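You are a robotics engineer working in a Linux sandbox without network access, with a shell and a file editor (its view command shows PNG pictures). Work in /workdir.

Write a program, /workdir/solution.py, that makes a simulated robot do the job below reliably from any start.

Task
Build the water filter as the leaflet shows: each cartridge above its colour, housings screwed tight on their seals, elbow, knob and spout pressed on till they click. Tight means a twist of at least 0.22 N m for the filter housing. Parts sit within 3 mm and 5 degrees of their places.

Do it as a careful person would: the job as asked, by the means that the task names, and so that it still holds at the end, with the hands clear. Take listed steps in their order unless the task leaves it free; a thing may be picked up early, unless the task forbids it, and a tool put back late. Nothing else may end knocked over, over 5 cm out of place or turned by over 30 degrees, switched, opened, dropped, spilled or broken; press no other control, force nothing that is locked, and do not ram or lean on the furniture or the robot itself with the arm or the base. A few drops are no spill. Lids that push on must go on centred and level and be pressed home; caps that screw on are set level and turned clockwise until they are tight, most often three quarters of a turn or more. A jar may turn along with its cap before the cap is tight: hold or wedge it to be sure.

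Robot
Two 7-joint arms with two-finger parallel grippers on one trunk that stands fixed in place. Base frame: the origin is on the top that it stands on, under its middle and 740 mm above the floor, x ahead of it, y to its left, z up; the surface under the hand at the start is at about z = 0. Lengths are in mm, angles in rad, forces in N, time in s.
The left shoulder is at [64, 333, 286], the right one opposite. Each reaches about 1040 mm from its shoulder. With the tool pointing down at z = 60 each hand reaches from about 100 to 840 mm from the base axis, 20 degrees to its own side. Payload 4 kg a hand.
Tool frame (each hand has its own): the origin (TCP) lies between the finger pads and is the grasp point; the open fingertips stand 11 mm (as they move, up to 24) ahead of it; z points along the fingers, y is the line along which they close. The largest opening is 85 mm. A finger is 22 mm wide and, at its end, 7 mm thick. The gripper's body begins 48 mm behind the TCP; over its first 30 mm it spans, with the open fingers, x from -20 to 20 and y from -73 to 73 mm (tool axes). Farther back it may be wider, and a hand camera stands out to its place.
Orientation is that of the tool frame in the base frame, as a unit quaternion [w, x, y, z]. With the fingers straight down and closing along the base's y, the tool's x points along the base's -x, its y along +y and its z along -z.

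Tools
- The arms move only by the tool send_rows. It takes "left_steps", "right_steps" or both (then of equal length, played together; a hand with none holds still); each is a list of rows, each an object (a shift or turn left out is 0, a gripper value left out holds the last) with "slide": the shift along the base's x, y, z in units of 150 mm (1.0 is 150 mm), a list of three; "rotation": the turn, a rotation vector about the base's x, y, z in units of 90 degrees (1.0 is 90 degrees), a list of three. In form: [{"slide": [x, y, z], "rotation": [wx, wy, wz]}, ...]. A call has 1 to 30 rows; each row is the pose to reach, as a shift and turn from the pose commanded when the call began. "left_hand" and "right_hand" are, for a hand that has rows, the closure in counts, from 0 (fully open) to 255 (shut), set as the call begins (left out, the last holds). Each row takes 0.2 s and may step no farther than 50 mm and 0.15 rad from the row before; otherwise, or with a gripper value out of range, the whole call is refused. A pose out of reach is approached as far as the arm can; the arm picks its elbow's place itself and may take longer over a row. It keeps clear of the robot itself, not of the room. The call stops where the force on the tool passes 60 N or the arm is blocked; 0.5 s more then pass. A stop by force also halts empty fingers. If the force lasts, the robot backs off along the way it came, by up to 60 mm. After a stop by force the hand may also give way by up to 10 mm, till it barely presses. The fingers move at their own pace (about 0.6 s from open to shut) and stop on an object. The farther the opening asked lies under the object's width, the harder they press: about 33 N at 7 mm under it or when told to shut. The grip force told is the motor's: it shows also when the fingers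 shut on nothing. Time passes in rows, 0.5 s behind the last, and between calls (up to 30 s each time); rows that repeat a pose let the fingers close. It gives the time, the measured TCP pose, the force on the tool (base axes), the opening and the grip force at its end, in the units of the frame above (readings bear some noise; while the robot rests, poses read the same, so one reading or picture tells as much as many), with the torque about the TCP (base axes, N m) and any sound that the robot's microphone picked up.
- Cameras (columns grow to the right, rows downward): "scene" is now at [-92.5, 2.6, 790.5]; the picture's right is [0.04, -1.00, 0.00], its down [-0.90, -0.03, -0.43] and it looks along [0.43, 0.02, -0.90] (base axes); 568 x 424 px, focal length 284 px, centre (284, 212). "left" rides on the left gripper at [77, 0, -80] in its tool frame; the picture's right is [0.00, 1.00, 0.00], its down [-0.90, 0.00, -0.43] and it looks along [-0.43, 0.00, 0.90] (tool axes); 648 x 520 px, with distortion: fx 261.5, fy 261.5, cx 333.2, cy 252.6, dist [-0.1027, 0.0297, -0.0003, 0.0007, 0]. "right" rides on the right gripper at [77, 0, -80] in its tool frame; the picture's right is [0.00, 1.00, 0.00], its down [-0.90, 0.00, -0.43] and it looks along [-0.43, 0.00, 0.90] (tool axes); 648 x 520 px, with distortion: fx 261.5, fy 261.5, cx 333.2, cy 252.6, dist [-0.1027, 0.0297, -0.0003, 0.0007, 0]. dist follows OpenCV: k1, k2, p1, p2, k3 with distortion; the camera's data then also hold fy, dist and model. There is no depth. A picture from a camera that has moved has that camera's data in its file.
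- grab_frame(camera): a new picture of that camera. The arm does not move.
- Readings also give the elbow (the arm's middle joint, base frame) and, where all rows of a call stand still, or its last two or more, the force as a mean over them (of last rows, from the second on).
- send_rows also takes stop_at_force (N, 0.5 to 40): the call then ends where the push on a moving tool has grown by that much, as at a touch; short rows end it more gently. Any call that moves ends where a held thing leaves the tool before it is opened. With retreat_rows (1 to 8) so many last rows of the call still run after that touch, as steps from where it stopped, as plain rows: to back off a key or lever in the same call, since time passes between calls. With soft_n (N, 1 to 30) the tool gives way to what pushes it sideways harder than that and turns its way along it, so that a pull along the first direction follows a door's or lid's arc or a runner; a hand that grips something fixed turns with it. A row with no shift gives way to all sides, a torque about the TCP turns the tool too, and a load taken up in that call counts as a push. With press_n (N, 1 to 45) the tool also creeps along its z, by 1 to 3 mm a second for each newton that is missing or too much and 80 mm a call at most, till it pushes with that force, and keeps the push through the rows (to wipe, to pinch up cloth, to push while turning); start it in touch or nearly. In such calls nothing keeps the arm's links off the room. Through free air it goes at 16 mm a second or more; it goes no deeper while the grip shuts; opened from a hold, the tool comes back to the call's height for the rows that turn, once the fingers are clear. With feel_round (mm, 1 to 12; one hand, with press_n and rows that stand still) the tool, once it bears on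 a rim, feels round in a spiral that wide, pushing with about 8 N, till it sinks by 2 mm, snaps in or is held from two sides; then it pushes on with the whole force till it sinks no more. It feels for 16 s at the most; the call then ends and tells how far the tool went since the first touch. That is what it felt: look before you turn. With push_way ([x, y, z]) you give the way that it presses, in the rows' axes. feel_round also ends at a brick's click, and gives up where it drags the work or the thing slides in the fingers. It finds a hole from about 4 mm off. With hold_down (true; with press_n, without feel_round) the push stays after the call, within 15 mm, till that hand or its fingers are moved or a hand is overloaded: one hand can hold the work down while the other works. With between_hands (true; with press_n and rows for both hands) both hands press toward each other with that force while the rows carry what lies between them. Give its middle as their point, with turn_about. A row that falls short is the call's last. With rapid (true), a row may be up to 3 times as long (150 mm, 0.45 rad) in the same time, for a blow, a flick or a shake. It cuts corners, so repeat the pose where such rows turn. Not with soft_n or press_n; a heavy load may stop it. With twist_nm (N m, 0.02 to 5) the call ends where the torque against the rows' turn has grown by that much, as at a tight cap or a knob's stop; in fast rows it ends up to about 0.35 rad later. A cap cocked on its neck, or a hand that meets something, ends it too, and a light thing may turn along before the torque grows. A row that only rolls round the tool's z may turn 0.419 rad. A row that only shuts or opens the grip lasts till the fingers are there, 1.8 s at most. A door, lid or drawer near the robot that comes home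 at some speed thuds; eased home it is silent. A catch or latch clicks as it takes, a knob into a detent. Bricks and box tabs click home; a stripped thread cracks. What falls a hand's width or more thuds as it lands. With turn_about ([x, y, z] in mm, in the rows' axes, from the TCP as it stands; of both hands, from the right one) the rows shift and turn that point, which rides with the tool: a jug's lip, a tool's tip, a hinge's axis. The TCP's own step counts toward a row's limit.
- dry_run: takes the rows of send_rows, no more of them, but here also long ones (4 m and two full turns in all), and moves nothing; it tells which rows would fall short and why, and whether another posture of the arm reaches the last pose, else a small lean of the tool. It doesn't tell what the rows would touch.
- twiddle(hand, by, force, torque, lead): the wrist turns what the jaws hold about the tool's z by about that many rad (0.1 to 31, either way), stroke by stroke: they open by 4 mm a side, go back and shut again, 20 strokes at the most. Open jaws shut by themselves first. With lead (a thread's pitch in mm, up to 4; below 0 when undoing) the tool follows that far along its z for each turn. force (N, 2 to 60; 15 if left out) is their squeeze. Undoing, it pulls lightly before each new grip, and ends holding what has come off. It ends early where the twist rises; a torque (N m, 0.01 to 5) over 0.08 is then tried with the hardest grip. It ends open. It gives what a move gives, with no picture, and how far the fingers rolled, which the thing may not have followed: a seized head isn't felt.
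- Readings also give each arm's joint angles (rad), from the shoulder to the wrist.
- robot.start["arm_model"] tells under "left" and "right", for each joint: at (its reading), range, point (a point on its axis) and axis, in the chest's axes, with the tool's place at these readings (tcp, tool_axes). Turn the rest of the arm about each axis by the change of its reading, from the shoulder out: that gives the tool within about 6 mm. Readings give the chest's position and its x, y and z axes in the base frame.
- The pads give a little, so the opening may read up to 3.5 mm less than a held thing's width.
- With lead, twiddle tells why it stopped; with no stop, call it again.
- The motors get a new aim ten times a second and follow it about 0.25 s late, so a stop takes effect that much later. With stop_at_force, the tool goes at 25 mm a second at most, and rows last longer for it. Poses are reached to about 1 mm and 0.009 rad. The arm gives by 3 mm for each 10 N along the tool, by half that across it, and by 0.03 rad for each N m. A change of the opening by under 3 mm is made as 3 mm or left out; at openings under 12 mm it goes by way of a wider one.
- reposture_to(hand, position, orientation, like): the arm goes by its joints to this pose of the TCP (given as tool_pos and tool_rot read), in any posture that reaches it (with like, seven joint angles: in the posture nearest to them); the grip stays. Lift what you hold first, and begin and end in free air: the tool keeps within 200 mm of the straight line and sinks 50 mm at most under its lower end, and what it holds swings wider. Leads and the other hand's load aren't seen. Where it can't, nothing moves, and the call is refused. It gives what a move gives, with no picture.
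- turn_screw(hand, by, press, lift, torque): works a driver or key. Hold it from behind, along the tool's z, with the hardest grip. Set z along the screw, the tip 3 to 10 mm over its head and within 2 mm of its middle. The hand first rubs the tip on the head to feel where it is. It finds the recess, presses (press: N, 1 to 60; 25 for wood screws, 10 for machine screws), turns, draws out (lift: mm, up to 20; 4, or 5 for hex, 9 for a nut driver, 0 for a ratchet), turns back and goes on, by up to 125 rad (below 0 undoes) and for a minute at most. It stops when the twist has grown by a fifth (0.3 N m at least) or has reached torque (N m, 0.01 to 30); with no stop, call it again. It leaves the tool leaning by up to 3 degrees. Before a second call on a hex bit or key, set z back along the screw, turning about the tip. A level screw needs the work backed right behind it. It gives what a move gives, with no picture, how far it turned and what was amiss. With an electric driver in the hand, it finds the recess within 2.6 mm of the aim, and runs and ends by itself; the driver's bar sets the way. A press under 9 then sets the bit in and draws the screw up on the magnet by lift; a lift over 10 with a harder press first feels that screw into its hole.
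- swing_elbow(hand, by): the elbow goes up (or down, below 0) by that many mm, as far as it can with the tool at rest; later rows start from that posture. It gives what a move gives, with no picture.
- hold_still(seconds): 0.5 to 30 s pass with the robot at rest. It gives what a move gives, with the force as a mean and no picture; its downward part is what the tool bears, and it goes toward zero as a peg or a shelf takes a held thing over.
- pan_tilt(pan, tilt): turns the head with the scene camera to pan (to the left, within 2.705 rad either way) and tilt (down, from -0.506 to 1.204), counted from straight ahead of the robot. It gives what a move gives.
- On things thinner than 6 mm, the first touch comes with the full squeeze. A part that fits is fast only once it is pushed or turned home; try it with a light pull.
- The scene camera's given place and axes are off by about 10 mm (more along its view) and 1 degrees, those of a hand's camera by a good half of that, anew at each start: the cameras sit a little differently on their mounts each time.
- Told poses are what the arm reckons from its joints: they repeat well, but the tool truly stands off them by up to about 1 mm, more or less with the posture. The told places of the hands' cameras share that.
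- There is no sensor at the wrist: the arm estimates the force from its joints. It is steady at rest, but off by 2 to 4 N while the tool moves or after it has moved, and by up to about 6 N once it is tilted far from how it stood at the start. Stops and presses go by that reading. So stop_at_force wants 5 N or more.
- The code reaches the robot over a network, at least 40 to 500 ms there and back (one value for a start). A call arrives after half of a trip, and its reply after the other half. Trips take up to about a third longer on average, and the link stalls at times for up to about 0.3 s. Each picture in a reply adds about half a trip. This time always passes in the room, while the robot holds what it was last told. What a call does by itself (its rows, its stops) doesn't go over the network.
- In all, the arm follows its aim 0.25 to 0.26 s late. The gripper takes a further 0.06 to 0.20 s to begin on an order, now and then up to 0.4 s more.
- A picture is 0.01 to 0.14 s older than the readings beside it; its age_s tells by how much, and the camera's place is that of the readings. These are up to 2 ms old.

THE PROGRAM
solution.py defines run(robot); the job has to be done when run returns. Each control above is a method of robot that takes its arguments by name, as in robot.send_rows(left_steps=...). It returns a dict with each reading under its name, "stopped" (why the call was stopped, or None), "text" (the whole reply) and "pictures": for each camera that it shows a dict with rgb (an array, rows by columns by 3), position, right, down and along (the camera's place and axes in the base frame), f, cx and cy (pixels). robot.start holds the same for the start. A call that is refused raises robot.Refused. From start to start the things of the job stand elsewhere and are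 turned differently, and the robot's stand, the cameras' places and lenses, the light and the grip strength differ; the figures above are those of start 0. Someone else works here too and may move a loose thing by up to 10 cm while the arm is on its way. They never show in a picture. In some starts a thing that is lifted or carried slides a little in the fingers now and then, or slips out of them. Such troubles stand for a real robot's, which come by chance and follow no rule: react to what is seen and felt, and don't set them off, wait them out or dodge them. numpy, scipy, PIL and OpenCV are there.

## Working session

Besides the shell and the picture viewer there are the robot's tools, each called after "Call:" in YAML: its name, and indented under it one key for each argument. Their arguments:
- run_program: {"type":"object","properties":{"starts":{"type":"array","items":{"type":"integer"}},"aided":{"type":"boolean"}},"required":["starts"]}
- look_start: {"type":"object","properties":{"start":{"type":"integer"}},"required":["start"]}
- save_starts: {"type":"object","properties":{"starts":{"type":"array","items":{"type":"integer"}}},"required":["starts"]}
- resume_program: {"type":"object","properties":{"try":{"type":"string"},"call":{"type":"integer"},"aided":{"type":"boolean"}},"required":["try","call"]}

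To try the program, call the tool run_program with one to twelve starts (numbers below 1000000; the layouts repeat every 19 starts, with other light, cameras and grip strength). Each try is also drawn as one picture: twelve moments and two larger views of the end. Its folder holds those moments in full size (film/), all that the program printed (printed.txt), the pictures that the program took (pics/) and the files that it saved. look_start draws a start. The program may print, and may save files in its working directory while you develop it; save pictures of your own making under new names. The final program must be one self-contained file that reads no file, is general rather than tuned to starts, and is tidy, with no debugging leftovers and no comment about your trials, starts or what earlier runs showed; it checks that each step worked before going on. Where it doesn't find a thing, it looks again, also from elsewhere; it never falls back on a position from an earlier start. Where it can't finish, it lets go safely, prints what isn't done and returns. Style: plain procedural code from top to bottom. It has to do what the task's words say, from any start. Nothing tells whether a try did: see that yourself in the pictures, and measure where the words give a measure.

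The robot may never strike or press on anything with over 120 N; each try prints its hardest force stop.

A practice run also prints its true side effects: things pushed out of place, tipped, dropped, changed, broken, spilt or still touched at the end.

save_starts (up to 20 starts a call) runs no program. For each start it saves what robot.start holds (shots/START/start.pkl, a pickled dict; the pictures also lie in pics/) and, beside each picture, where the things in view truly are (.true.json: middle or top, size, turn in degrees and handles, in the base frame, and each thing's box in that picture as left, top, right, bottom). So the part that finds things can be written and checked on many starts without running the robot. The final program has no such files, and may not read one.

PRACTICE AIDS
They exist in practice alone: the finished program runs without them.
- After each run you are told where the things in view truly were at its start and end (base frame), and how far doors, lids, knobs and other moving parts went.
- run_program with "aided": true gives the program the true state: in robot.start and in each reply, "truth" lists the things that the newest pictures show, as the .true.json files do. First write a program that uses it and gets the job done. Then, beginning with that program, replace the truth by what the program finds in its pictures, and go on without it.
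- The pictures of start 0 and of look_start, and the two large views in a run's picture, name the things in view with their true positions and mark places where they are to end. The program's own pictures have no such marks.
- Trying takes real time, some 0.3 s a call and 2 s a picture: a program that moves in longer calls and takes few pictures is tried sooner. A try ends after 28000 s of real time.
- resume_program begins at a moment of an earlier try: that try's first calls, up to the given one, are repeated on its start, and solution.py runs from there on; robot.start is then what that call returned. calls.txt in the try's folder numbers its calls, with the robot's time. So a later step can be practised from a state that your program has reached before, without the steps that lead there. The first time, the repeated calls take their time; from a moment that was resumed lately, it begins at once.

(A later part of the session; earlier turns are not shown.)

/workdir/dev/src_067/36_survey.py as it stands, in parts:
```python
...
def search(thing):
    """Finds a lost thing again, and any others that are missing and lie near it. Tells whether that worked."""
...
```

```bash
cd /workdir/dev
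cat src/36_survey.py; ls worlds finds | head -30; head -20 f3.py
```

```text
# ---------------------------------------------------------------- looking round

LEAN = 25.0  # how far the leaflets lean back
EVERYWHERE = (-100, -800), (900, 900)


def fence_in(wall, ahead):
    """Until the table has been seen from near: keeps the arms off the walls, high over the table, and short of
    the leaflets, which stand behind a base that is this far ahead."""
    S.wall = wall
    S.furniture = [block((ahead + 380, -900, 0), (1200, 900, 1200)), block((-100, -900, 0), (900, 900, 140)),
                   block((0, -900, 0), (400, 900, 330), shift(ahead + 80) @ turn("y", LEAN))]


def mat_edge(views):
    """How far the mat reaches to the left, where the wall stands."""
    sums, weights = lay_over(views, (100, 0), (600, 1000), 4, [0])
    mat = ndimage.binary_opening(sums[0, ..., 0] < 0.3 * weights[0], np.ones((9, 9)))
    return 4.0 * np.flatnonzero(mat.any(0)).max(initial=100)


def solid_cells(sums, weights, known, levels, cell):
    """For each level and cell, whether all views agree that something is there which is not a known thing."""
    solid = (sums[..., 0] >= 0.6 * weights) & (weights - sums[..., 0] < 1)
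    k, i, j = np.nonzero(solid)
    gap, points = np.full(len(k), FAR), np.c_[EVERYWHERE[0] + cell * np.c_[i, j], levels[k]]
    for thing in known:
        gap_to_pieces(SHAPES[thing.kind], thing.pose, points, np.zeros(len(k)), gap)
    solid[k, i, j] = gap > np.where(k == 0, 14, 0)
    return solid


def clutter_heights(solid, seen, levels):
    """For each cell of the table, how high something stands on it. Tall things get a margin."""
    footprints = ndimage.binary_opening(solid[0], np.ones((2, 2)))
    heights = (levels[0] + 18 * (np.cumprod(solid, 0).sum(0) - 0.5)) * footprints
    tall = (heights > 70) & (heights < levels[-1])
    return np.maximum(heights, ndimage.maximum_filter(np.minimum(1.5 * heights * tall, 200) * seen, 5))


def chrome_heights(views, known, on_mat, levels, cell):
    """The same for low things of chrome, which mirror the mat and show only their tops."""
    heights = 0
    for z, sums, weight in zip(levels, *lay_over(views, *EVERYWHERE, cell, levels, known)):
        top = ndimage.binary_opening((sums[..., 0] > 0.75 * weight) & (weight > 1), np.ones((2, 2)))
        heights = np.maximum(heights, (z + 9) * ndimage.binary_dilation(top & on_mat))
    return heights


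def with_leaflets(heights, solid, levels, cell):
    """These heights, with a slope wherever a leaflet leans behind the base."""
    slope = np.tan(np.radians(LEAN))
    sheets = ndimage.maximum_filter1d(solid, 2, axis=1, origin=-1)
    sheets[:, :int((S.base_place[0] - EVERYWHERE[0][0]) / cell)] = False
    sheets = np.all([ndimage.shift(sheet, (-round(z * slope / cell), 0), order=0, cval=1)
                     for sheet, z in zip(sheets, levels)], 0)
    behind = np.maximum.accumulate(ndimage.binary_opening(sheets, np.ones((1, 8))), 0)
    behind = ndimage.minimum_filter1d(ndimage.maximum_filter1d(behind, 15, axis=1), 13, axis=1)
    heights = np.where(ndimage.maximum_filter(behind, (7, 5)), np.minimum(heights, 8), heights)
    return np.where(behind, (np.cumsum(behind, 0) - 0.5) * cell / slope, heights)


def map_clutter(views, cell=6.0):
    """Maps the room taken by everything but the known things, as distances from it."""
    levels, edge = np.arange(3, 200, 18.0), mat_edge(views)
    known = [thing for thing in S.things if thing.pose is not None]
    sums, weights = lay_over(views, *EVERYWHERE, cell, levels)
    on_mat = np.arange(weights.shape[2]) < int((edge - EVERYWHERE[0][1]) / cell) - 2
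    solid = solid_cells(sums, weights, known, levels, cell) & on_mat
    heights = np.maximum(clutter_heights(solid, weights[0] > 0.5, levels),
                         chrome_heights(views, known, on_mat, levels[1:3], cell))
    heights = with_leaflets(heights, solid & (weights > 0), levels, cell)
    field = ndimage.distance_transform_edt((np.arange(75) + 0.5) * cell > heights[..., None], cell) - cell / 2
    S.clutter = SimpleNamespace(origin=np.r_[EVERYWHERE[0], cell / 2], cell=cell, field=field.astype(np.float32))
    S.dev_heights = heights  #dev
    S.wall, S.furniture = edge + 18, S.furniture[:1]


def camera_over(point, distance, lean, angle):
    """The tool pose that puts the hand's camera at that distance from a point, back along the fingers' line."""
    return shift(*point) @ turn("z", angle) @ turn("y", 180 - lean) @ shift(-MOUNT[0, 3], 0, -MOUNT[2, 3] - distance)


def look_from(hands, poses, costs):
    """A list with the view from the best of the tool poses, by the first hand that gets there; else an empty one."""
    for hand in hands:
        try:
            if not S.held[hand] and go_to_one_of(hand, poses, costs):
                return [look(hand)]
        except Setback as why:
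            print("Could not get a view:", why)
    return []


def look_down(hands, x, y, height, facing=None):
    """A list with a view of a place from above, if possible with the hand facing that way."""
    ways = list(product((0, 20), range(0, 360, 30)))
    leans, angles = np.array(ways).T
    costs = 0.1 * leans
    if facing is not None:
        costs += 2 - 2 * np.cos(np.radians(angles - facing)) + 2 * np.abs(np.sin(np.radians(angles)))
    return look_from(hands, [camera_over((x, y, 0), height, *way) for way in ways], costs)


def look_aslant(hands, frame, distance, sides, leans):
    """A list with a view of a frame's origin from its -x side. Earlier sides and leans are preferred."""
    ways = list(product(enumerate(sides), enumerate(leans), range(0, 360, 90)))
    poses = [frame @ turn("z", side) @ turn("y", -lean) @ camera_over((0, 0, 0), distance, 0, angle)
             for (_, side), (_, lean), angle in ways]
    return look_from(hands, poses, [0.8 * i + 2 * j + angle % 180 / 45 for (i, _), (j, _), angle in ways])


def hands_for(y):
    """The hands in the order in which they are asked to look at something."""
    return HANDS if y > 0.5 * S.base_place[1] else HANDS[::-1]


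def scan_table(offset=0):
    """Views of all the places where parts may lie."""
    x, y = S.base_place
    views = []
    for hands, lanes in ((HANDS[::-1], [-330, -110]), (HANDS, [110, 300])):
        for ahead, facing in ((130 - offset, 0), ((200 + x) / 2 - offset, 180), (x + 70, 0)):
            for lane in lanes:
                views += look_down(hands, ahead, y + lane - offset, 390, facing)
            lanes.reverse()
    return views


def table_limits():
    """Two corners of the part of the table on which things are sought."""
    return (-80, S.base_place[1] - 520), (S.base_place[0] + 300, S.wall)


def poses_on_table(views, thing, least):
    """Rough poses, the best first, at which the views show the base or the board."""
    return [pose for score, pose in guesses(paint_slices(views, *table_limits()), thing) if score > least]


def find_base_from_head():
    """Raises the arms out of the way, and finds roughly where the base stands."""
    reach = max(forward("left", joints_of("left"))[1][0, :, 1].max() + 60, tool_pose("left")[1, 3] + 85)
    fence_in(max(reach, 455), 280)
    for hand in HANDS:
        park(hand)
    views = []
    for pans in ((0.55, -0.1), (0.9, 0.25, -0.5)):
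        for pan in pans:
            call("pan_tilt", pan=pan, tilt=1.15)
            views.append(look("scene"))
        found = guesses(paint_slices(views, (0, -400), (700, 800)), S.base)
        note(f"head {found[0][0]:.2f} {found[1][0]:.2f} {mat_edge(views)}", S.base, found[0][1], 0)  #dev
        if found and found[0][0] > 0.55:
            S.base_place = found[0][1][:2, 3]
            fence_in(max(S.wall, mat_edge(views)), S.base_place[0])
            return
    raise Setback("the filter base is not in view")


def survey():
    """Learns how the hand cameras sit, where all things are and what else stands about."""
    views = []
    for offset in (0, 55, 110):
        views += scan_table(offset)
        if S.base.pose is None or S.board.pose is None:
            for hand in {view.camera for view in views}:
                find_fingers([view for view in views if view.camera == hand])
            calibrate(views, [], (5, 3, 2))
            for thing in (S.base, S.board):
                thing.pose = next(iter(poses_on_table(views, thing, 0.6)), None)
            if S.base.pose is None or S.board.pose is None:
                continue
            for along, reaches in ((60, (5, 4, 3)), (6, (3, 2, 2))):
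                for thing in (S.base, S.board):
                    thing.pose = best_slide(best_views(views, thing.pose[:3, 3], 4), thing, thing.pose, 6, along)
                calibrate(views, [S.base, S.board], reaches)
        identify(missing(), views, *table_limits())
        if not missing():
            break
    if S.base.pose is None or S.board.pose is None:
        raise Setback("the filter base or the seal board was not found")
    for thing in S.things:
        if thing.pose is None and not search(thing):
            print(f"The {thing.name} has not been found yet")
    map_clutter(views)
    for thing in S.things:  #dev
        note("found", thing, thing.pose, 0)  #dev
    note(f"mounts {S.mounts} wall {S.wall}")  #dev


def look_round(x, y):
    """Views of a place on the table, from above and aslant from three sides."""
    views = look_down(hands_for(y), x, y, 330)
    for side in (0, 120, 240):
        views += look_aslant(hands_for(y), shift(x, y, 20) @ turn("z", side), 290, (0, 25, -25), (30, 22, 14))
    return views


def relocate(thing):
    """Finds the base or the board again after it has shifted, and tells whether that worked."""
    views = look_round(*thing.pose[:2, 3])
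    starts = [thing.pose] + poses_on_table(views, thing, 0.5)
    fits = [fit(views, thing, best_slide(views, thing, pose, 8, 40), play_of(thing, pose, 3)) for pose in starts]
    pose, share = best_of(fits)
    note("relocate", thing, pose, share)  #dev
    if share > 0.45:
        settle(thing, pose)
    return share > 0.45


def check_loose_things(views):
    """Measures anew what these views show of the loose things; a part that has gone is marked as lost."""
    for thing in S.things:
        if thing.pose is not None and thing.seat is None:
            near = best_views(views, middle_of(thing.kind, thing.pose), 3)
            if len(near) < 2 or confirm(thing, near):
                continue
            if thing.kind not in TAKES:
                relocate(thing)
            elif any(seems_gone(thing, view) for view in near):
                lose(thing)


def likely_places(thing):
    """Where a lost thing is sought: at its last place, then wherever the whole table shows something like it."""
    if thing.last_seen is not None:
        yield thing.last_seen
    views = scan_table(S.dice.uniform(0, 100))
    check_loose_things(views)
    places = []
    for pose in fallen_guesses(views, paint_images(views, thing), thing, *table_limits()):
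        spot = middle_of(thing.kind, pose)[:2]
        if all(np.linalg.norm(spot - other) > 100 for other in places):
            places.append(spot)
    yield from places


def search(thing):
    """Finds a lost thing again, and any others that are missing and lie near it. Tells whether that worked."""
    for spot in likely_places(thing):
        views = look_round(*spot)
        check_loose_things(views)
        identify(missing(), views, spot - 200, spot + 200)
        if thing.pose is not None:
            note("refound", thing, thing.pose, thing.fallen)  #dev
            return True
    return False


def lose(thing):
    thing.pose, thing.seat, thing.last_seen = None, None, middle_of(thing.kind, thing.pose)[:2]


def read_bars():
    """The colours of the bars on the base's front, for each neck."""
    across, up = np.meshgrid(np.arange(-20, 21, 2.0), (9, 10, 11))
    bar = np.c_[np.full(up.size, -44.3), across.ravel(), up.ravel()]
    points = np.array([place(S.base.pose @ shift(y=y), bar) for y in NECKS])
    for y, distance in ((0, 280), (40, 220), (-40, 220), (0, 330)):
        for view in look_aslant(HANDS, S.base.pose @ shift(-45, y, 15), distance, (0, 30, -30, 55, -55), (40, 30, 22)):
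            spots, seen = sight(view, points)
            hidden = covered(view, points.reshape(-1, 3), np.zeros(seen.size), "base", S.base.pose, S.base)
            seen &= ~hidden.reshape(seen.shape)
            light, red, blue = np.median(sample(view.colour, spots), 1).T
            warmth, orange = red - blue, int(np.argmax(red - blue))
            black, white = sorted(set(range(3)) - {orange}, key=lambda k: light[k])
            note(f"bars {light} {warmth} {seen.mean(1)}")  #dev
            distinct = warmth[orange] > warmth[white] + 0.15 and light[white] > light[black] + 0.25
            if distinct and seen.mean(1).min() > 0.7:
                return [{white: "white", black: "black", orange: "orange"}[k] for k in range(3)]
    raise Setback("the colour bars could not be read")


finds:
042_start38_542_12.pkl
042_start6_230_11.pkl
042_start6_269_11.pkl
042_start6_308_11.pkl
042_start6_332_13.pkl
046_start10_241_10.pkl
046_start12_202_12.pkl
046_start13_281_11.pkl
046_start13_371_10.pkl
046_start13_482_10.pkl
046_start13_583_10.pkl
046_start13_695_10.pkl
046_start13_920_10.pkl
046_start14_698_8.pkl
046_start17_230_11.pkl
046_start17_354_7.pkl
046_start18_663_3.pkl
046_start6_358_5.pkl
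046_start6_746_9.pkl
046_start8_742_9.pkl
046_start8_861_13.pkl
046_start9_255_11.pkl
046_start9_420_6.pkl
046_start9_854_9.pkl
047_start13_222_10.pkl
047_start3_198_12.pkl
047_start3_239_12.pkl
048_start11_305_7.pkl
048_start11_496_4.pkl
exec(open('f1.py').read())
for f in sys.argv[1:]:
    c=case(f); t=c.thing; t0=time.process_time(); LOG=[]
    def note(text,thing=None,pose=None,share=0): LOG.append((text,share))
    V=[Record(**vars(v)) for v in c.views]; identify([t],V,c.spot-200,c.spot+200); dt=time.process_time()-t0
    print(f.split('/')[-1][:-4],t.name,c.truth and c.truth['tilt'],f'{dt:.0f}s','none' if t.pose is None else f"{LOG[-1][0]} {LOG[-1][1]:.2f} "+(f"err {np.linalg.norm(mid(t.kind,t.pose)-c.truth['centre']):.1f}" if c.truth else '-')+f" tilt {angle_between(t.pose[:3,2],UP):.0f}",flush=True)
```

```bash
cd /workdir; cmp solution.py runs/068_start148/solution.py && echo same; wc solution.py; grep -n -i -E "open\(|pickle|truth|imwrite|\.save\(|start [0-9]|trial|run [0-9]|debug" solution.py | head -20; ls runs | tail -5
```

```text
same
  2461  16082 122581 solution.py
068_start155
068_start156
068_start157
068_start158
068_start159
```

Call:
run_program:
  starts: [160,161,162,163,164,165,166]

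```text
start 160: the program ran to its end; ended at 2189 s after 1094 calls; force stops 0; side effects: none; picture: runs/069_start160/film.png
truly, at the start (base frame, mm): housing seal middle [222.0, 162.0, 19.0], turned -86.0 degrees; sediment cartridge middle [395.0, -168.0, 40.0], turned -13.0 degrees; housing seal middle [228.0, 78.0, 19.0], turned -86.0 degrees; carbon cartridge middle [113.0, -53.0, 40.0], turned -97.0 degrees; housing seal middle [233.0, -7.0, 19.0], turned -86.0 degrees; mineral cartridge middle [454.0, -16.0, 40.0], turned -169.0 degrees; filter housing middle [179.0, 319.0, 26.0], turned 28.0 degrees; filter housing middle [441.0, 399.0, 26.0], turned -60.0 degrees; filter housing middle [316.0, 407.0, 26.0], turned 145.0 degrees; inlet elbow middle [341.0, 294.0, 8.0], turned -56.0 degrees; valve knob middle [366.0, -248.0, 12.0], turned 32.0 degrees; swivel spout middle [276.0, -237.0, 9.0], turned -166.0 degrees; filter base middle [365.0, 60.0, 25.0], turned -90.0 degrees; filter leaflet middle [607.0, 84.0, 133.0], turned -87.0 degrees; seal board middle [228.0, 78.0, 12.0], turned -86.0 degrees
truly, at the end (base frame, mm): sediment cartridge middle [365.0, 145.0, 74.0], turned 19.0 degrees; carbon cartridge middle [365.0, 60.0, 74.0], turned -71.0 degrees; mineral cartridge middle [365.0, -25.0, 74.0], turned 170.0 degrees; filter housing middle [365.0, 60.0, 85.0], turned 102.0 degrees; filter housing middle [365.0, 145.0, 85.0], turned 55.0 degrees; filter housing middle [365.0, -25.0, 85.0], turned 78.0 degrees; inlet elbow middle [356.0, 203.0, 57.0], turned -89.0 degrees; valve knob middle [341.0, -83.0, 50.0], turned 1.0 degrees; swivel spout middle [366.0, -85.0, 101.0], turned -90.0 degrees
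housing: the housing slipped out of the fingers
elbow: the elbow slipped out of the fingers

start 161: the program ran to its end; ended at 1819 s after 1060 calls; force stops 0; side effects: none; picture: runs/069_start161/film.png
truly, at the start (base frame, mm): housing seal middle [256.0, 164.0, 19.0], turned -91.0 degrees; sediment cartridge middle [42.0, -188.0, 40.0], turned 129.0 degrees; housing seal middle [254.0, 79.0, 19.0], turned -91.0 degrees; carbon cartridge middle [146.0, -1.0, 40.0], turned 163.0 degrees; housing seal middle [253.0, -6.0, 19.0], turned -91.0 degrees; mineral cartridge middle [453.0, 205.0, 40.0], turned 147.0 degrees; filter housing middle [348.0, 316.0, 26.0], turned 180.0 degrees; filter housing middle [140.0, 197.0, 26.0], turned 55.0 degrees; filter housing middle [191.0, 365.0, 26.0], turned 33.0 degrees; inlet elbow middle [265.0, 433.0, 8.0], turned 150.0 degrees; valve knob middle [428.0, -154.0, 12.0], turned 20.0 degrees; swivel spout middle [112.0, -147.0, 9.0], turned 48.0 degrees; filter base middle [365.0, 60.0, 25.0], turned -90.0 degrees; filter leaflet middle [605.0, 116.0, 133.0], turned -94.0 degrees; seal board middle [254.0, 79.0, 12.0], turned -91.0 degrees
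truly, at the end (base frame, mm): housing seal middle [366.0, -25.0, 36.0], turned -94.0 degrees; sediment cartridge middle [364.0, 146.0, 74.0], turned -161.0 degrees; housing seal middle [364.0, 145.0, 36.0], turned -58.0 degrees; carbon cartridge middle [365.0, 60.0, 74.0], turned -157.0 degrees; housing seal middle [364.0, 61.0, 36.0], turned -56.0 degrees; mineral cartridge middle [365.0, -25.0, 74.0], turned 123.0 degrees; filter housing middle [365.0, 61.0, 85.0], turned 117.0 degrees; filter housing middle [365.0, -24.0, 85.0], turned 108.0 degrees; filter housing middle [364.0, 146.0, 85.0], turned 145.0 degrees; inlet elbow middle [355.0, 204.0, 57.0], turned -90.0 degrees; valve knob middle [342.0, -83.0, 50.0], turned -40.0 degrees; swivel spout middle [367.0, -85.0, 101.0], turned -88.0 degrees
housing: the housing is not where it was

start 162: the program ran to its end; ended at 2106 s after 1059 calls; force stops 0; side effects: none; picture: runs/069_start162/film.png
truly, at the start (base frame, mm): housing seal middle [195.0, 295.0, 19.0], turned -90.0 degrees; sediment cartridge middle [113.0, -3.0, 40.0], turned -119.0 degrees; housing seal middle [195.0, 210.0, 19.0], turned -90.0 degrees; carbon cartridge middle [72.0, -132.0, 40.0], turned -10.0 degrees; housing seal middle [195.0, 125.0, 19.0], turned -90.0 degrees; mineral cartridge middle [252.0, 11.0, 40.0], turned -89.0 degrees; filter housing middle [262.0, 431.0, 26.0], turned -93.0 degrees; filter housing middle [405.0, 548.0, 26.0], turned -110.0 degrees; inlet elbow middle [217.0, 592.0, 8.0], turned 94.0 degrees; valve knob middle [75.0, 198.0, 12.0], turned -154.0 degrees; swivel spout middle [306.0, -25.0, 9.0], turned -142.0 degrees; filter leaflet middle [496.0, 166.0, 133.0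], turned -91.0 degrees; filter base middle [315.0, 210.0, 25.0], turned -90.0 degrees; tap cover middle [350.0, -185.0, 19.0], turned -90.0 degrees; seal board middle [195.0, 210.0, 12.0], turned -90.0 degrees; knurled clamp ring middle [270.0, -190.0, 12.0], turned -90.0 degrees
truly, at the end (base frame, mm): housing seal middle [314.0, 124.0, 36.0], turned -122.0 degrees; sediment cartridge middle [315.0, 295.0, 74.0], turned -88.0 degrees; housing seal middle [314.0, 296.0, 36.0], turned -90.0 degrees; carbon cartridge middle [315.0, 210.0, 74.0], turned 55.0 degrees; housing seal middle [314.0, 211.0, 36.0], turned -90.0 degrees; mineral cartridge middle [315.0, 124.0, 74.0], turned -59.0 degrees; filter housing middle [315.0, 125.0, 85.0], turned 169.0 degrees; filter housing middle [314.0, 295.0, 85.0], turned 145.0 degrees; filter housing middle [314.0, 210.0, 85.0], turned 104.0 degrees; inlet elbow middle [305.0, 353.0, 57.0], turned -91.0 degrees; valve knob middle [291.0, 67.0, 50.0], turned 147.0 degrees; swivel spout middle [316.0, 65.0, 101.0], turned -90.0 degrees
housing: the housing is not where it was

start 163: the program ran to its end; ended at 1778 s after 960 calls; force stops 0; side effects: none; picture: runs/069_start163/film.png
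truly, at the start (base frame, mm): housing seal middle [249.0, 166.0, 19.0], turned -93.0 degrees; sediment cartridge middle [447.0, -6.0, 40.0], turned -99.0 degrees; housing seal middle [245.0, 81.0, 19.0], turned -93.0 degrees; carbon cartridge middle [475.0, 162.0, 40.0], turned 100.0 degrees; housing seal middle [241.0, -4.0, 19.0], turned -93.0 degrees; mineral cartridge middle [332.0, -108.0, 40.0], turned 110.0 degrees; filter housing middle [239.0, 407.0, 26.0], turned 103.0 degrees; filter housing middle [444.0, 356.0, 26.0], turned -93.0 degrees; filter housing middle [414.0, 468.0, 26.0], turned -16.0 degrees; inlet elbow middle [144.0, 17.0, 8.0], turned 135.0 degrees; valve knob middle [194.0, -148.0, 12.0], turned -132.0 degrees; swivel spout middle [299.0, -188.0, 9.0], turned 98.0 degrees; filter base middle [365.0, 110.0, 25.0], turned -90.0 degrees; seal board middle [245.0, 81.0, 12.0], turned -93.0 degrees; filter leaflet middle [621.0, 121.0, 133.0], turned -90.0 degrees; tap cover middle [400.0, -285.0, 19.0], turned -90.0 degrees
truly, at the end (base frame, mm): housing seal middle [363.0, 111.0, 36.0], turned -60.0 degrees; sediment cartridge middle [363.0, 196.0, 74.0], turned -73.0 degrees; carbon cartridge middle [363.0, 111.0, 74.0], turned 100.0 degrees; housing seal middle [363.0, 25.0, 36.0], turned -67.0 degrees; mineral cartridge middle [363.0, 25.0, 74.0], turned 137.0 degrees; filter housing middle [363.0, 25.0, 85.0], turned 165.0 degrees; filter housing middle [362.0, 195.0, 85.0], turned 84.0 degrees; filter housing middle [363.0, 110.0, 85.0], turned -100.0 degrees; inlet elbow middle [353.0, 253.0, 57.0], turned -88.0 degrees; valve knob middle [340.0, -33.0, 50.0], turned -123.0 degrees; swivel spout middle [365.0, -35.0, 101.0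], turned -88.0 degrees

start 164: the program ran to its end; ended at 1790 s after 1019 calls; force stops 0; side effects: none; picture: runs/069_start164/film.png
truly, at the start (base frame, mm): housing seal middle [259.0, 341.0, 19.0], turned -97.0 degrees; sediment cartridge middle [231.0, -17.0, 40.0], turned -178.0 degrees; housing seal middle [249.0, 257.0, 19.0], turned -97.0 degrees; carbon cartridge middle [58.0, 140.0, 40.0], turned 47.0 degrees; housing seal middle [238.0, 172.0, 19.0], turned -97.0 degrees; mineral cartridge middle [468.0, 354.0, 40.0], turned -8.0 degrees; filter housing middle [337.0, 494.0, 26.0], turned 5.0 degrees; filter housing middle [140.0, 494.0, 26.0], turned 20.0 degrees; filter housing middle [459.0, 435.0, 26.0], turned -23.0 degrees; inlet elbow middle [473.0, 514.0, 8.0], turned 41.0 degrees; valve knob middle [146.0, 278.0, 12.0], turned -61.0 degrees; swivel spout middle [448.0, 43.0, 9.0], turned 21.0 degrees; filter base middle [365.0, 260.0, 25.0], turned -90.0 degrees; tap cover middle [400.0, -135.0, 19.0], turned -90.0 degrees; knurled clamp ring middle [320.0, -140.0, 12.0], turned -90.0 degrees; new tap cartridge middle [243.0, -145.0, 37.0], turned -90.0 degrees
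truly, at the end (base frame, mm): housing seal middle [365.0, 261.0, 36.0], turned -73.0 degrees; sediment cartridge middle [364.0, 345.0, 74.0], turned -75.0 degrees; housing seal middle [365.0, 346.0, 36.0], turned -69.0 degrees; carbon cartridge middle [364.0, 261.0, 74.0], turned 16.0 degrees; housing seal middle [365.0, 175.0, 36.0], turned -67.0 degrees; mineral cartridge middle [365.0, 175.0, 74.0], turned -31.0 degrees; filter housing middle [364.0, 260.0, 85.0], turned 84.0 degrees; filter housing middle [364.0, 345.0, 85.0], turned 111.0 degrees; filter housing middle [365.0, 175.0, 85.0], turned -160.0 degrees; inlet elbow middle [355.0, 403.0, 57.0], turned -88.0 degrees; valve knob middle [341.0, 117.0, 50.0], turned -123.0 degrees; swivel spout middle [366.0, 115.0, 101.0], turned -90.0 degrees

start 165: the program ran to its end; ended at 1855 s after 1038 calls; force stops 0; side effects: none; picture: runs/069_start165/film.png
truly, at the start (base frame, mm): housing seal middle [206.0, 182.0, 19.0], turned -89.0 degrees; sediment cartridge middle [273.0, -163.0, 40.0], turned 15.0 degrees; housing seal middle [208.0, 97.0, 19.0], turned -89.0 degrees; carbon cartridge middle [36.0, -102.0, 40.0], turned 139.0 degrees; housing seal middle [209.0, 12.0, 19.0], turned -89.0 degrees; mineral cartridge middle [98.0, -10.0, 40.0], turned -78.0 degrees; filter housing middle [274.0, 348.0, 26.0], turned -154.0 degrees; filter housing middle [232.0, 450.0, 26.0], turned -19.0 degrees; filter housing middle [512.0, 392.0, 26.0], turned 164.0 degrees; inlet elbow middle [334.0, 493.0, 8.0], turned 110.0 degrees; valve knob middle [132.0, -144.0, 12.0], turned 168.0 degrees; swivel spout middle [383.0, 28.0, 9.0], turned 77.0 degrees; filter leaflet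 middle [567.0, 96.0, 133.0], turned -87.0 degrees; filter base middle [315.0, 110.0, 25.0], turned -90.0 degrees; seal board middle [208.0, 97.0, 12.0], turned -89.0 degrees; tap cover middle [350.0, -285.0, 19.0], turned -90.0 degrees
truly, at the end (base frame, mm): housing seal middle [314.0, 109.0, 36.0], turned -107.0 degrees; sediment cartridge middle [313.0, 195.0, 74.0], turned 19.0 degrees; housing seal middle [314.0, 195.0, 36.0], turned 31.0 degrees; carbon cartridge middle [313.0, 110.0, 74.0], turned -171.0 degrees; housing seal middle [313.0, 26.0, 36.0], turned -115.0 degrees; mineral cartridge middle [314.0, 24.0, 74.0], turned -19.0 degrees; filter housing middle [314.0, 25.0, 85.0], turned 74.0 degrees; filter housing middle [313.0, 195.0, 85.0], turned 112.0 degrees; filter housing middle [314.0, 110.0, 85.0], turned 138.0 degrees; inlet elbow middle [305.0, 253.0, 57.0], turned -91.0 degrees; valve knob middle [290.0, -33.0, 50.0], turned -163.0 degrees; swivel spout middle [315.0, -35.0, 101.0], turned -90.0 degrees
housing: the housing is not where it was

start 166: the program ran to its end; ended at 1849 s after 977 calls; force stops 0; side effects: none; picture: runs/069_start166/film.png
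truly, at the start (base frame, mm): housing seal middle [247.0, 342.0, 19.0], turned -89.0 degrees; sediment cartridge middle [442.0, 113.0, 40.0], turned 0.0 degrees; housing seal middle [248.0, 257.0, 19.0], turned -89.0 degrees; carbon cartridge middle [341.0, -9.0, 40.0], turned 151.0 degrees; housing seal middle [249.0, 172.0, 19.0], turned -89.0 degrees; mineral cartridge middle [456.0, 42.0, 40.0], turned 47.0 degrees; filter housing middle [324.0, 599.0, 26.0], turned -70.0 degrees; filter housing middle [143.0, 477.0, 26.0], turned -151.0 degrees; filter housing middle [265.0, 490.0, 26.0], turned 171.0 degrees; inlet elbow middle [161.0, 253.0, 8.0], turned 153.0 degrees; valve knob middle [332.0, -82.0, 12.0], turned -156.0 degrees; swivel spout middle [140.0, 98.0, 9.0], turned 75.0 degrees; tap cover middle [400.0, -135.0, 19.0], turned -90.0 degrees; knurled clamp ring middle [320.0, -140.0, 12.0], turned -90.0 degrees; new tap cartridge middle [243.0, -145.0, 37.0], turned -90.0 degrees; filter base middle [365.0, 260.0, 25.0], turned -90.0 degrees
truly, at the end (base frame, mm): housing seal middle [364.0, 260.0, 36.0], turned -63.0 degrees; sediment cartridge middle [364.0, 345.0, 74.0], turned 58.0 degrees; housing seal middle [364.0, 345.0, 36.0], turned -61.0 degrees; carbon cartridge middle [364.0, 261.0, 74.0], turned 180.0 degrees; housing seal middle [363.0, 175.0, 36.0], turned -63.0 degrees; mineral cartridge middle [363.0, 175.0, 74.0], turned 66.0 degrees; filter housing middle [364.0, 345.0, 85.0], turned 96.0 degrees; filter housing middle [363.0, 175.0, 85.0], turned 167.0 degrees; filter housing middle [363.0, 260.0, 85.0], turned 166.0 degrees; inlet elbow middle [356.0, 404.0, 57.0], turned -92.0 degrees; valve knob middle [338.0,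 117.0, 50.0], turned 141.0 degrees; swivel spout middle [363.0, 115.0, 101.0], turned -90.0 degrees
```

View /workdir/runs/069_start160/film.png

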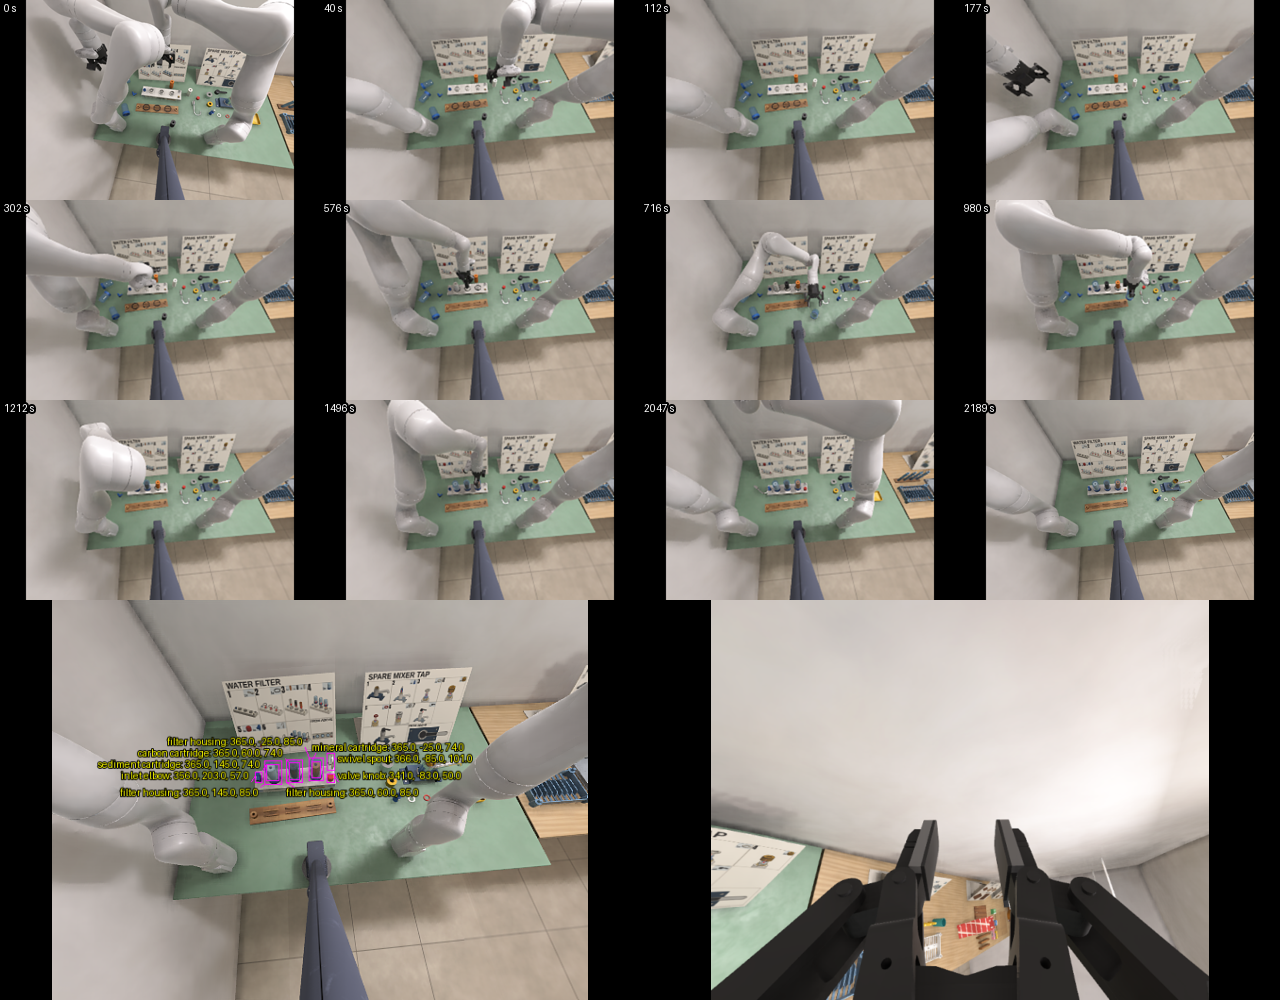

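```bash
cd /workdir; for s in 160 161 162 163 164 165 166; do echo "== $s"; cat runs/069_start$s/printed.txt; ls runs/069_start$s | tr '\n' ' '; echo; done; ls runs/069_start160/film
```

```text
== 160
housing: the housing slipped out of the fingers
elbow: the elbow slipped out of the fingers
calls.txt film film.png pics printed.txt solution.py 
== 161
housing: the housing is not where it was
calls.txt film film.png pics printed.txt solution.py 
== 162
housing: the housing is not where it was
calls.txt film film.png pics printed.txt solution.py 
== 163
calls.txt film film.png pics printed.txt solution.py 
== 164
calls.txt film film.png pics printed.txt solution.py 
== 165
housing: the housing is not where it was
calls.txt film film.png pics printed.txt solution.py 
== 166
calls.txt film film.png pics printed.txt solution.py 
00_0s.png
01_40s.png
02_112s.png
03_177s.png
04_302s.png
05_576s.png
06_716s.png
07_980s.png
08_1212s.png
09_1496s.png
10_2047s.png
11_2189s.png
```

```bash
cd /workdir/runs/069_start160; ls pics | wc -l; ls pics | head -4; grep -n -E "twiddle" calls.txt | head; grep -n -i "grab_frame" calls.txt | awk -F: '{print $2,$3}' | awk '{printf "%s | ", $0} END {print ""}' | cut -c1-3000; head -3 calls.txt
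```

```text
354
000_left.json
000_left.png
000_right.json
000_right.png
419:419 770.2 s twiddle
422:422 781.2 s twiddle
425:425 792.7 s twiddle
428:428 803.9 s twiddle
431:431 815.0 s twiddle
434:434 826.1 s twiddle
437:437 837.3 s twiddle
440:440 848.3 s twiddle
443:443 864.2 s twiddle
523:523 1014.6 s twiddle
13 20.7 s grab_frame  | 15 22.9 s grab_frame  | 22 36.6 s grab_frame  | 26 41.6 s grab_frame  | 36 60.3 s grab_frame  | 40 65.3 s grab_frame  | 53 87.3 s grab_frame  | 63 102.6 s grab_frame  | 83 138.0 s grab_frame  | 98 166.0 s grab_frame  | 108 182.6 s grab_frame  | 112 188.3 s grab_frame  | 123 207.9 s grab_frame  | 149 254.0 s grab_frame  | 163 305.4 s grab_frame  | 170 320.1 s grab_frame  | 172 322.9 s grab_frame  | 177 329.4 s grab_frame  | 179 332.1 s grab_frame  | 182 336.6 s grab_frame  | 185 340.6 s grab_frame  | 194 357.1 s grab_frame  | 195 360.1 s grab_frame  | 199 368.0 s grab_frame  | 201 370.8 s grab_frame  | 206 377.3 s grab_frame  | 208 380.1 s grab_frame  | 211 384.1 s grab_frame  | 214 388.0 s grab_frame  | 223 404.4 s grab_frame  | 224 408.2 s grab_frame  | 237 433.2 s grab_frame  | 239 435.7 s grab_frame  | 244 441.9 s grab_frame  | 246 444.6 s grab_frame  | 249 449.5 s grab_frame  | 252 453.5 s grab_frame  | 261 470.2 s grab_frame  | 262 472.9 s grab_frame  | 266 479.6 s grab_frame  | 268 482.2 s grab_frame  | 271 487.0 s grab_frame  | 273 489.9 s grab_frame  | 278 499.4 s grab_frame  | 281 505.0 s grab_frame  | 288 520.1 s grab_frame  | 301 546.3 s grab_frame  | 303 548.7 s grab_frame  | 306 552.6 s grab_frame  | 308 555.6 s grab_frame  | 313 565.9 s grab_frame  | 316 571.9 s grab_frame  | 323 587.2 s grab_frame  | 327 594.4 s grab_frame  | 329 596.8 s grab_frame  | 332 601.4 s grab_frame  | 334 605.1 s grab_frame  | 338 612.8 s grab_frame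  | 341 618.4 s grab_frame  | 348 633.3 s grab_frame  | 360 663.5 s grab_frame  | 362 666.0 s grab_frame  | 365 670.6 s grab_frame  | 367 673.4 s grab_frame  | 378 692.7 s grab_frame  | 381 700.0 s grab_frame  | 388 712.3 s grab_frame  | 396 725.2 s grab_frame  | 398 727.6 s grab_frame  | 401 732.1 s grab_frame  | 403 735.0 s grab_frame  | 408 744.6 s grab_frame  | 411 751.6 s grab_frame  | 448 872.4 s grab_frame  | 456 887.6 s grab_frame  | 458 890.1 s grab_frame  | 461 894.4 s grab_frame  | 463 897.2 s grab_frame  | 477 922.1 s grab_frame  | 480 930.1 s grab_frame  | 487 944.5 s grab_frame  | 500 966.3 s grab_frame  | 502 968.8 s grab_frame  | 505 973.2 s grab_frame  | 507 976.0 s grab_frame  | 512 985.2 s grab_frame  | 515 992.9 s grab_frame  | 552 1116.8 s grab_frame  | 561 1133.2 s grab_frame  | 563 1135.8 s grab_frame  | 566 1140.2 s grab_frame  | 573 1152.0 s grab_frame  | 581 1164.5 s grab_frame  | 588 1175.2 s grab_frame  | 592 1180.6 s grab_frame  | 597 1194.9 s grab_frame  | 599 1197.3 s grab_frame  | 602 1201.7 s grab_frame  | 604 1204.8 s grab_frame  | 618 1230.2 s grab_frame  | 621 1235.5 s grab_frame  | 627 1246.9 s grab_frame  | 642 1275.1 s grab_frame  | 644 1277.7 s grab_frame  | 647 1282.2 s grab_frame  | 649 1285.2 s grab_frame  | 658 1303.2 s grab_frame  | 661 1311.6 s grab_frame  | 668 1324.8 s grab_frame  | 681 1349.3 s grab_frame  | 683 1352.0 s grab_frame  | 686 1356.5 s grab_frame  | 688 1359.6 s grab_frame  | 694 1372.6 s grab_frame  | 697 1378.5 s grab_frame  |
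1 1.8 s reposture_to
2 3.3 s reposture_to
3 4.8 s reposture_to
```

```bash
cd /workdir; grep -n -i "knob" solution.py | head -40; cat dev/mont.py
```

```text
1:"""Builds the water filter: seals, cartridges, housings, knob, elbow and spout, in the leaflet's order.
121:ROUND = ("seal", "cartridge", "housing", "knob")
128:    "knob": [turned([(13.1, 0), (13.1, 21.8), (11.5, 23)])],
925:LYING = {"cartridge": (40, 16.5, 0, 0), "housing": (46, 26.3, 1.7, 0), "knob": (11.5, 13.8, 0, 0),
1166:    """Whether the views show a knob's dark hole at the end that is taken for its top, or none at the other end."""
1167:    if thing.kind != "knob":
1238:    """The ways in which a knob may stand or lie at this place. As high as it is wide, it looks alike in all."""
1239:    middle = shift(*middle_of("knob", pose))
1258:        if thing.kind != "knob" or best().merit > 1.55:
1268:    if found and thing.kind == "knob":
1564:RISE = {"seal": 35, "cartridge": 40, "housing": 105, "knob": 35, "elbow": 35, "spout": 35}  # start of the way down
1565:STEEPEST = {"seal": 0, "cartridge": 55, "housing": 0, "knob": 45, "elbow": 45, "spout": 75}  # tilt of the last grip
1578:    "knob": [(shift(z=14), 26, 8, 0, (0, 20), ALL_ROUND, 0), (shift(z=14), 26, 6, 0, (32, 45, 60), ALL_ROUND, 0.5),
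1885:ENTRY = {"seal": 8, "cartridge": 16, "housing": 6, "knob": 12, "elbow": 14, "spout": 14}
2297:           "knob": seat_click, "elbow": seat_click, "spout": seat_click}
2407:          ("knob", "knob", ("red",)), ("elbow", "elbow", ("blue",)), *[("seal", "seal", ("black",))] * 3,
2435:            + [("knob", shift(*STEM, 39)), ("elbow", shift(*INLET, 37) @ turn("z", 180)),
import sys
from PIL import Image, ImageDraw
def mont(files,out,cols=2,scale=1.0,rot=0,crop=None):
    ims=[]
    for f in files:
        im=Image.open(f).convert('RGB')
        if crop: im=im.crop(crop)
        if rot: im=im.rotate(rot,expand=True)
        im=im.resize((int(im.width*scale),int(im.height*scale)),Image.LANCZOS)
        ImageDraw.Draw(im).text((3,3),'/'.join(f.split('/')[-3:]),fill=(255,255,0))
        ims.append(im)
    w=max(i.width for i in ims);h=max(i.height for i in ims)
    W=Image.new('RGB',(w*min(cols,len(ims)),h*((len(ims)+cols-1)//cols)))
    for i,im in enumerate(ims): W.paste(im,((i%cols)*w,(i//cols)*h))
    W.save(out)
if __name__=='__main__':
    import argparse
    a=argparse.ArgumentParser(); a.add_argument('f',nargs='+'); a.add_argument('-o',default='/tmp/m.png'); a.add_argument('-c',type=int,default=2); a.add_argument('-s',type=float,default=1); a.add_argument('-r',type=int,default=0); a.add_argument('-x',default=None)
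    a=a.parse_args(); mont(a.f,a.o,a.c,a.s,a.r,tuple(map(int,a.x.split(','))) if a.x else None)
```

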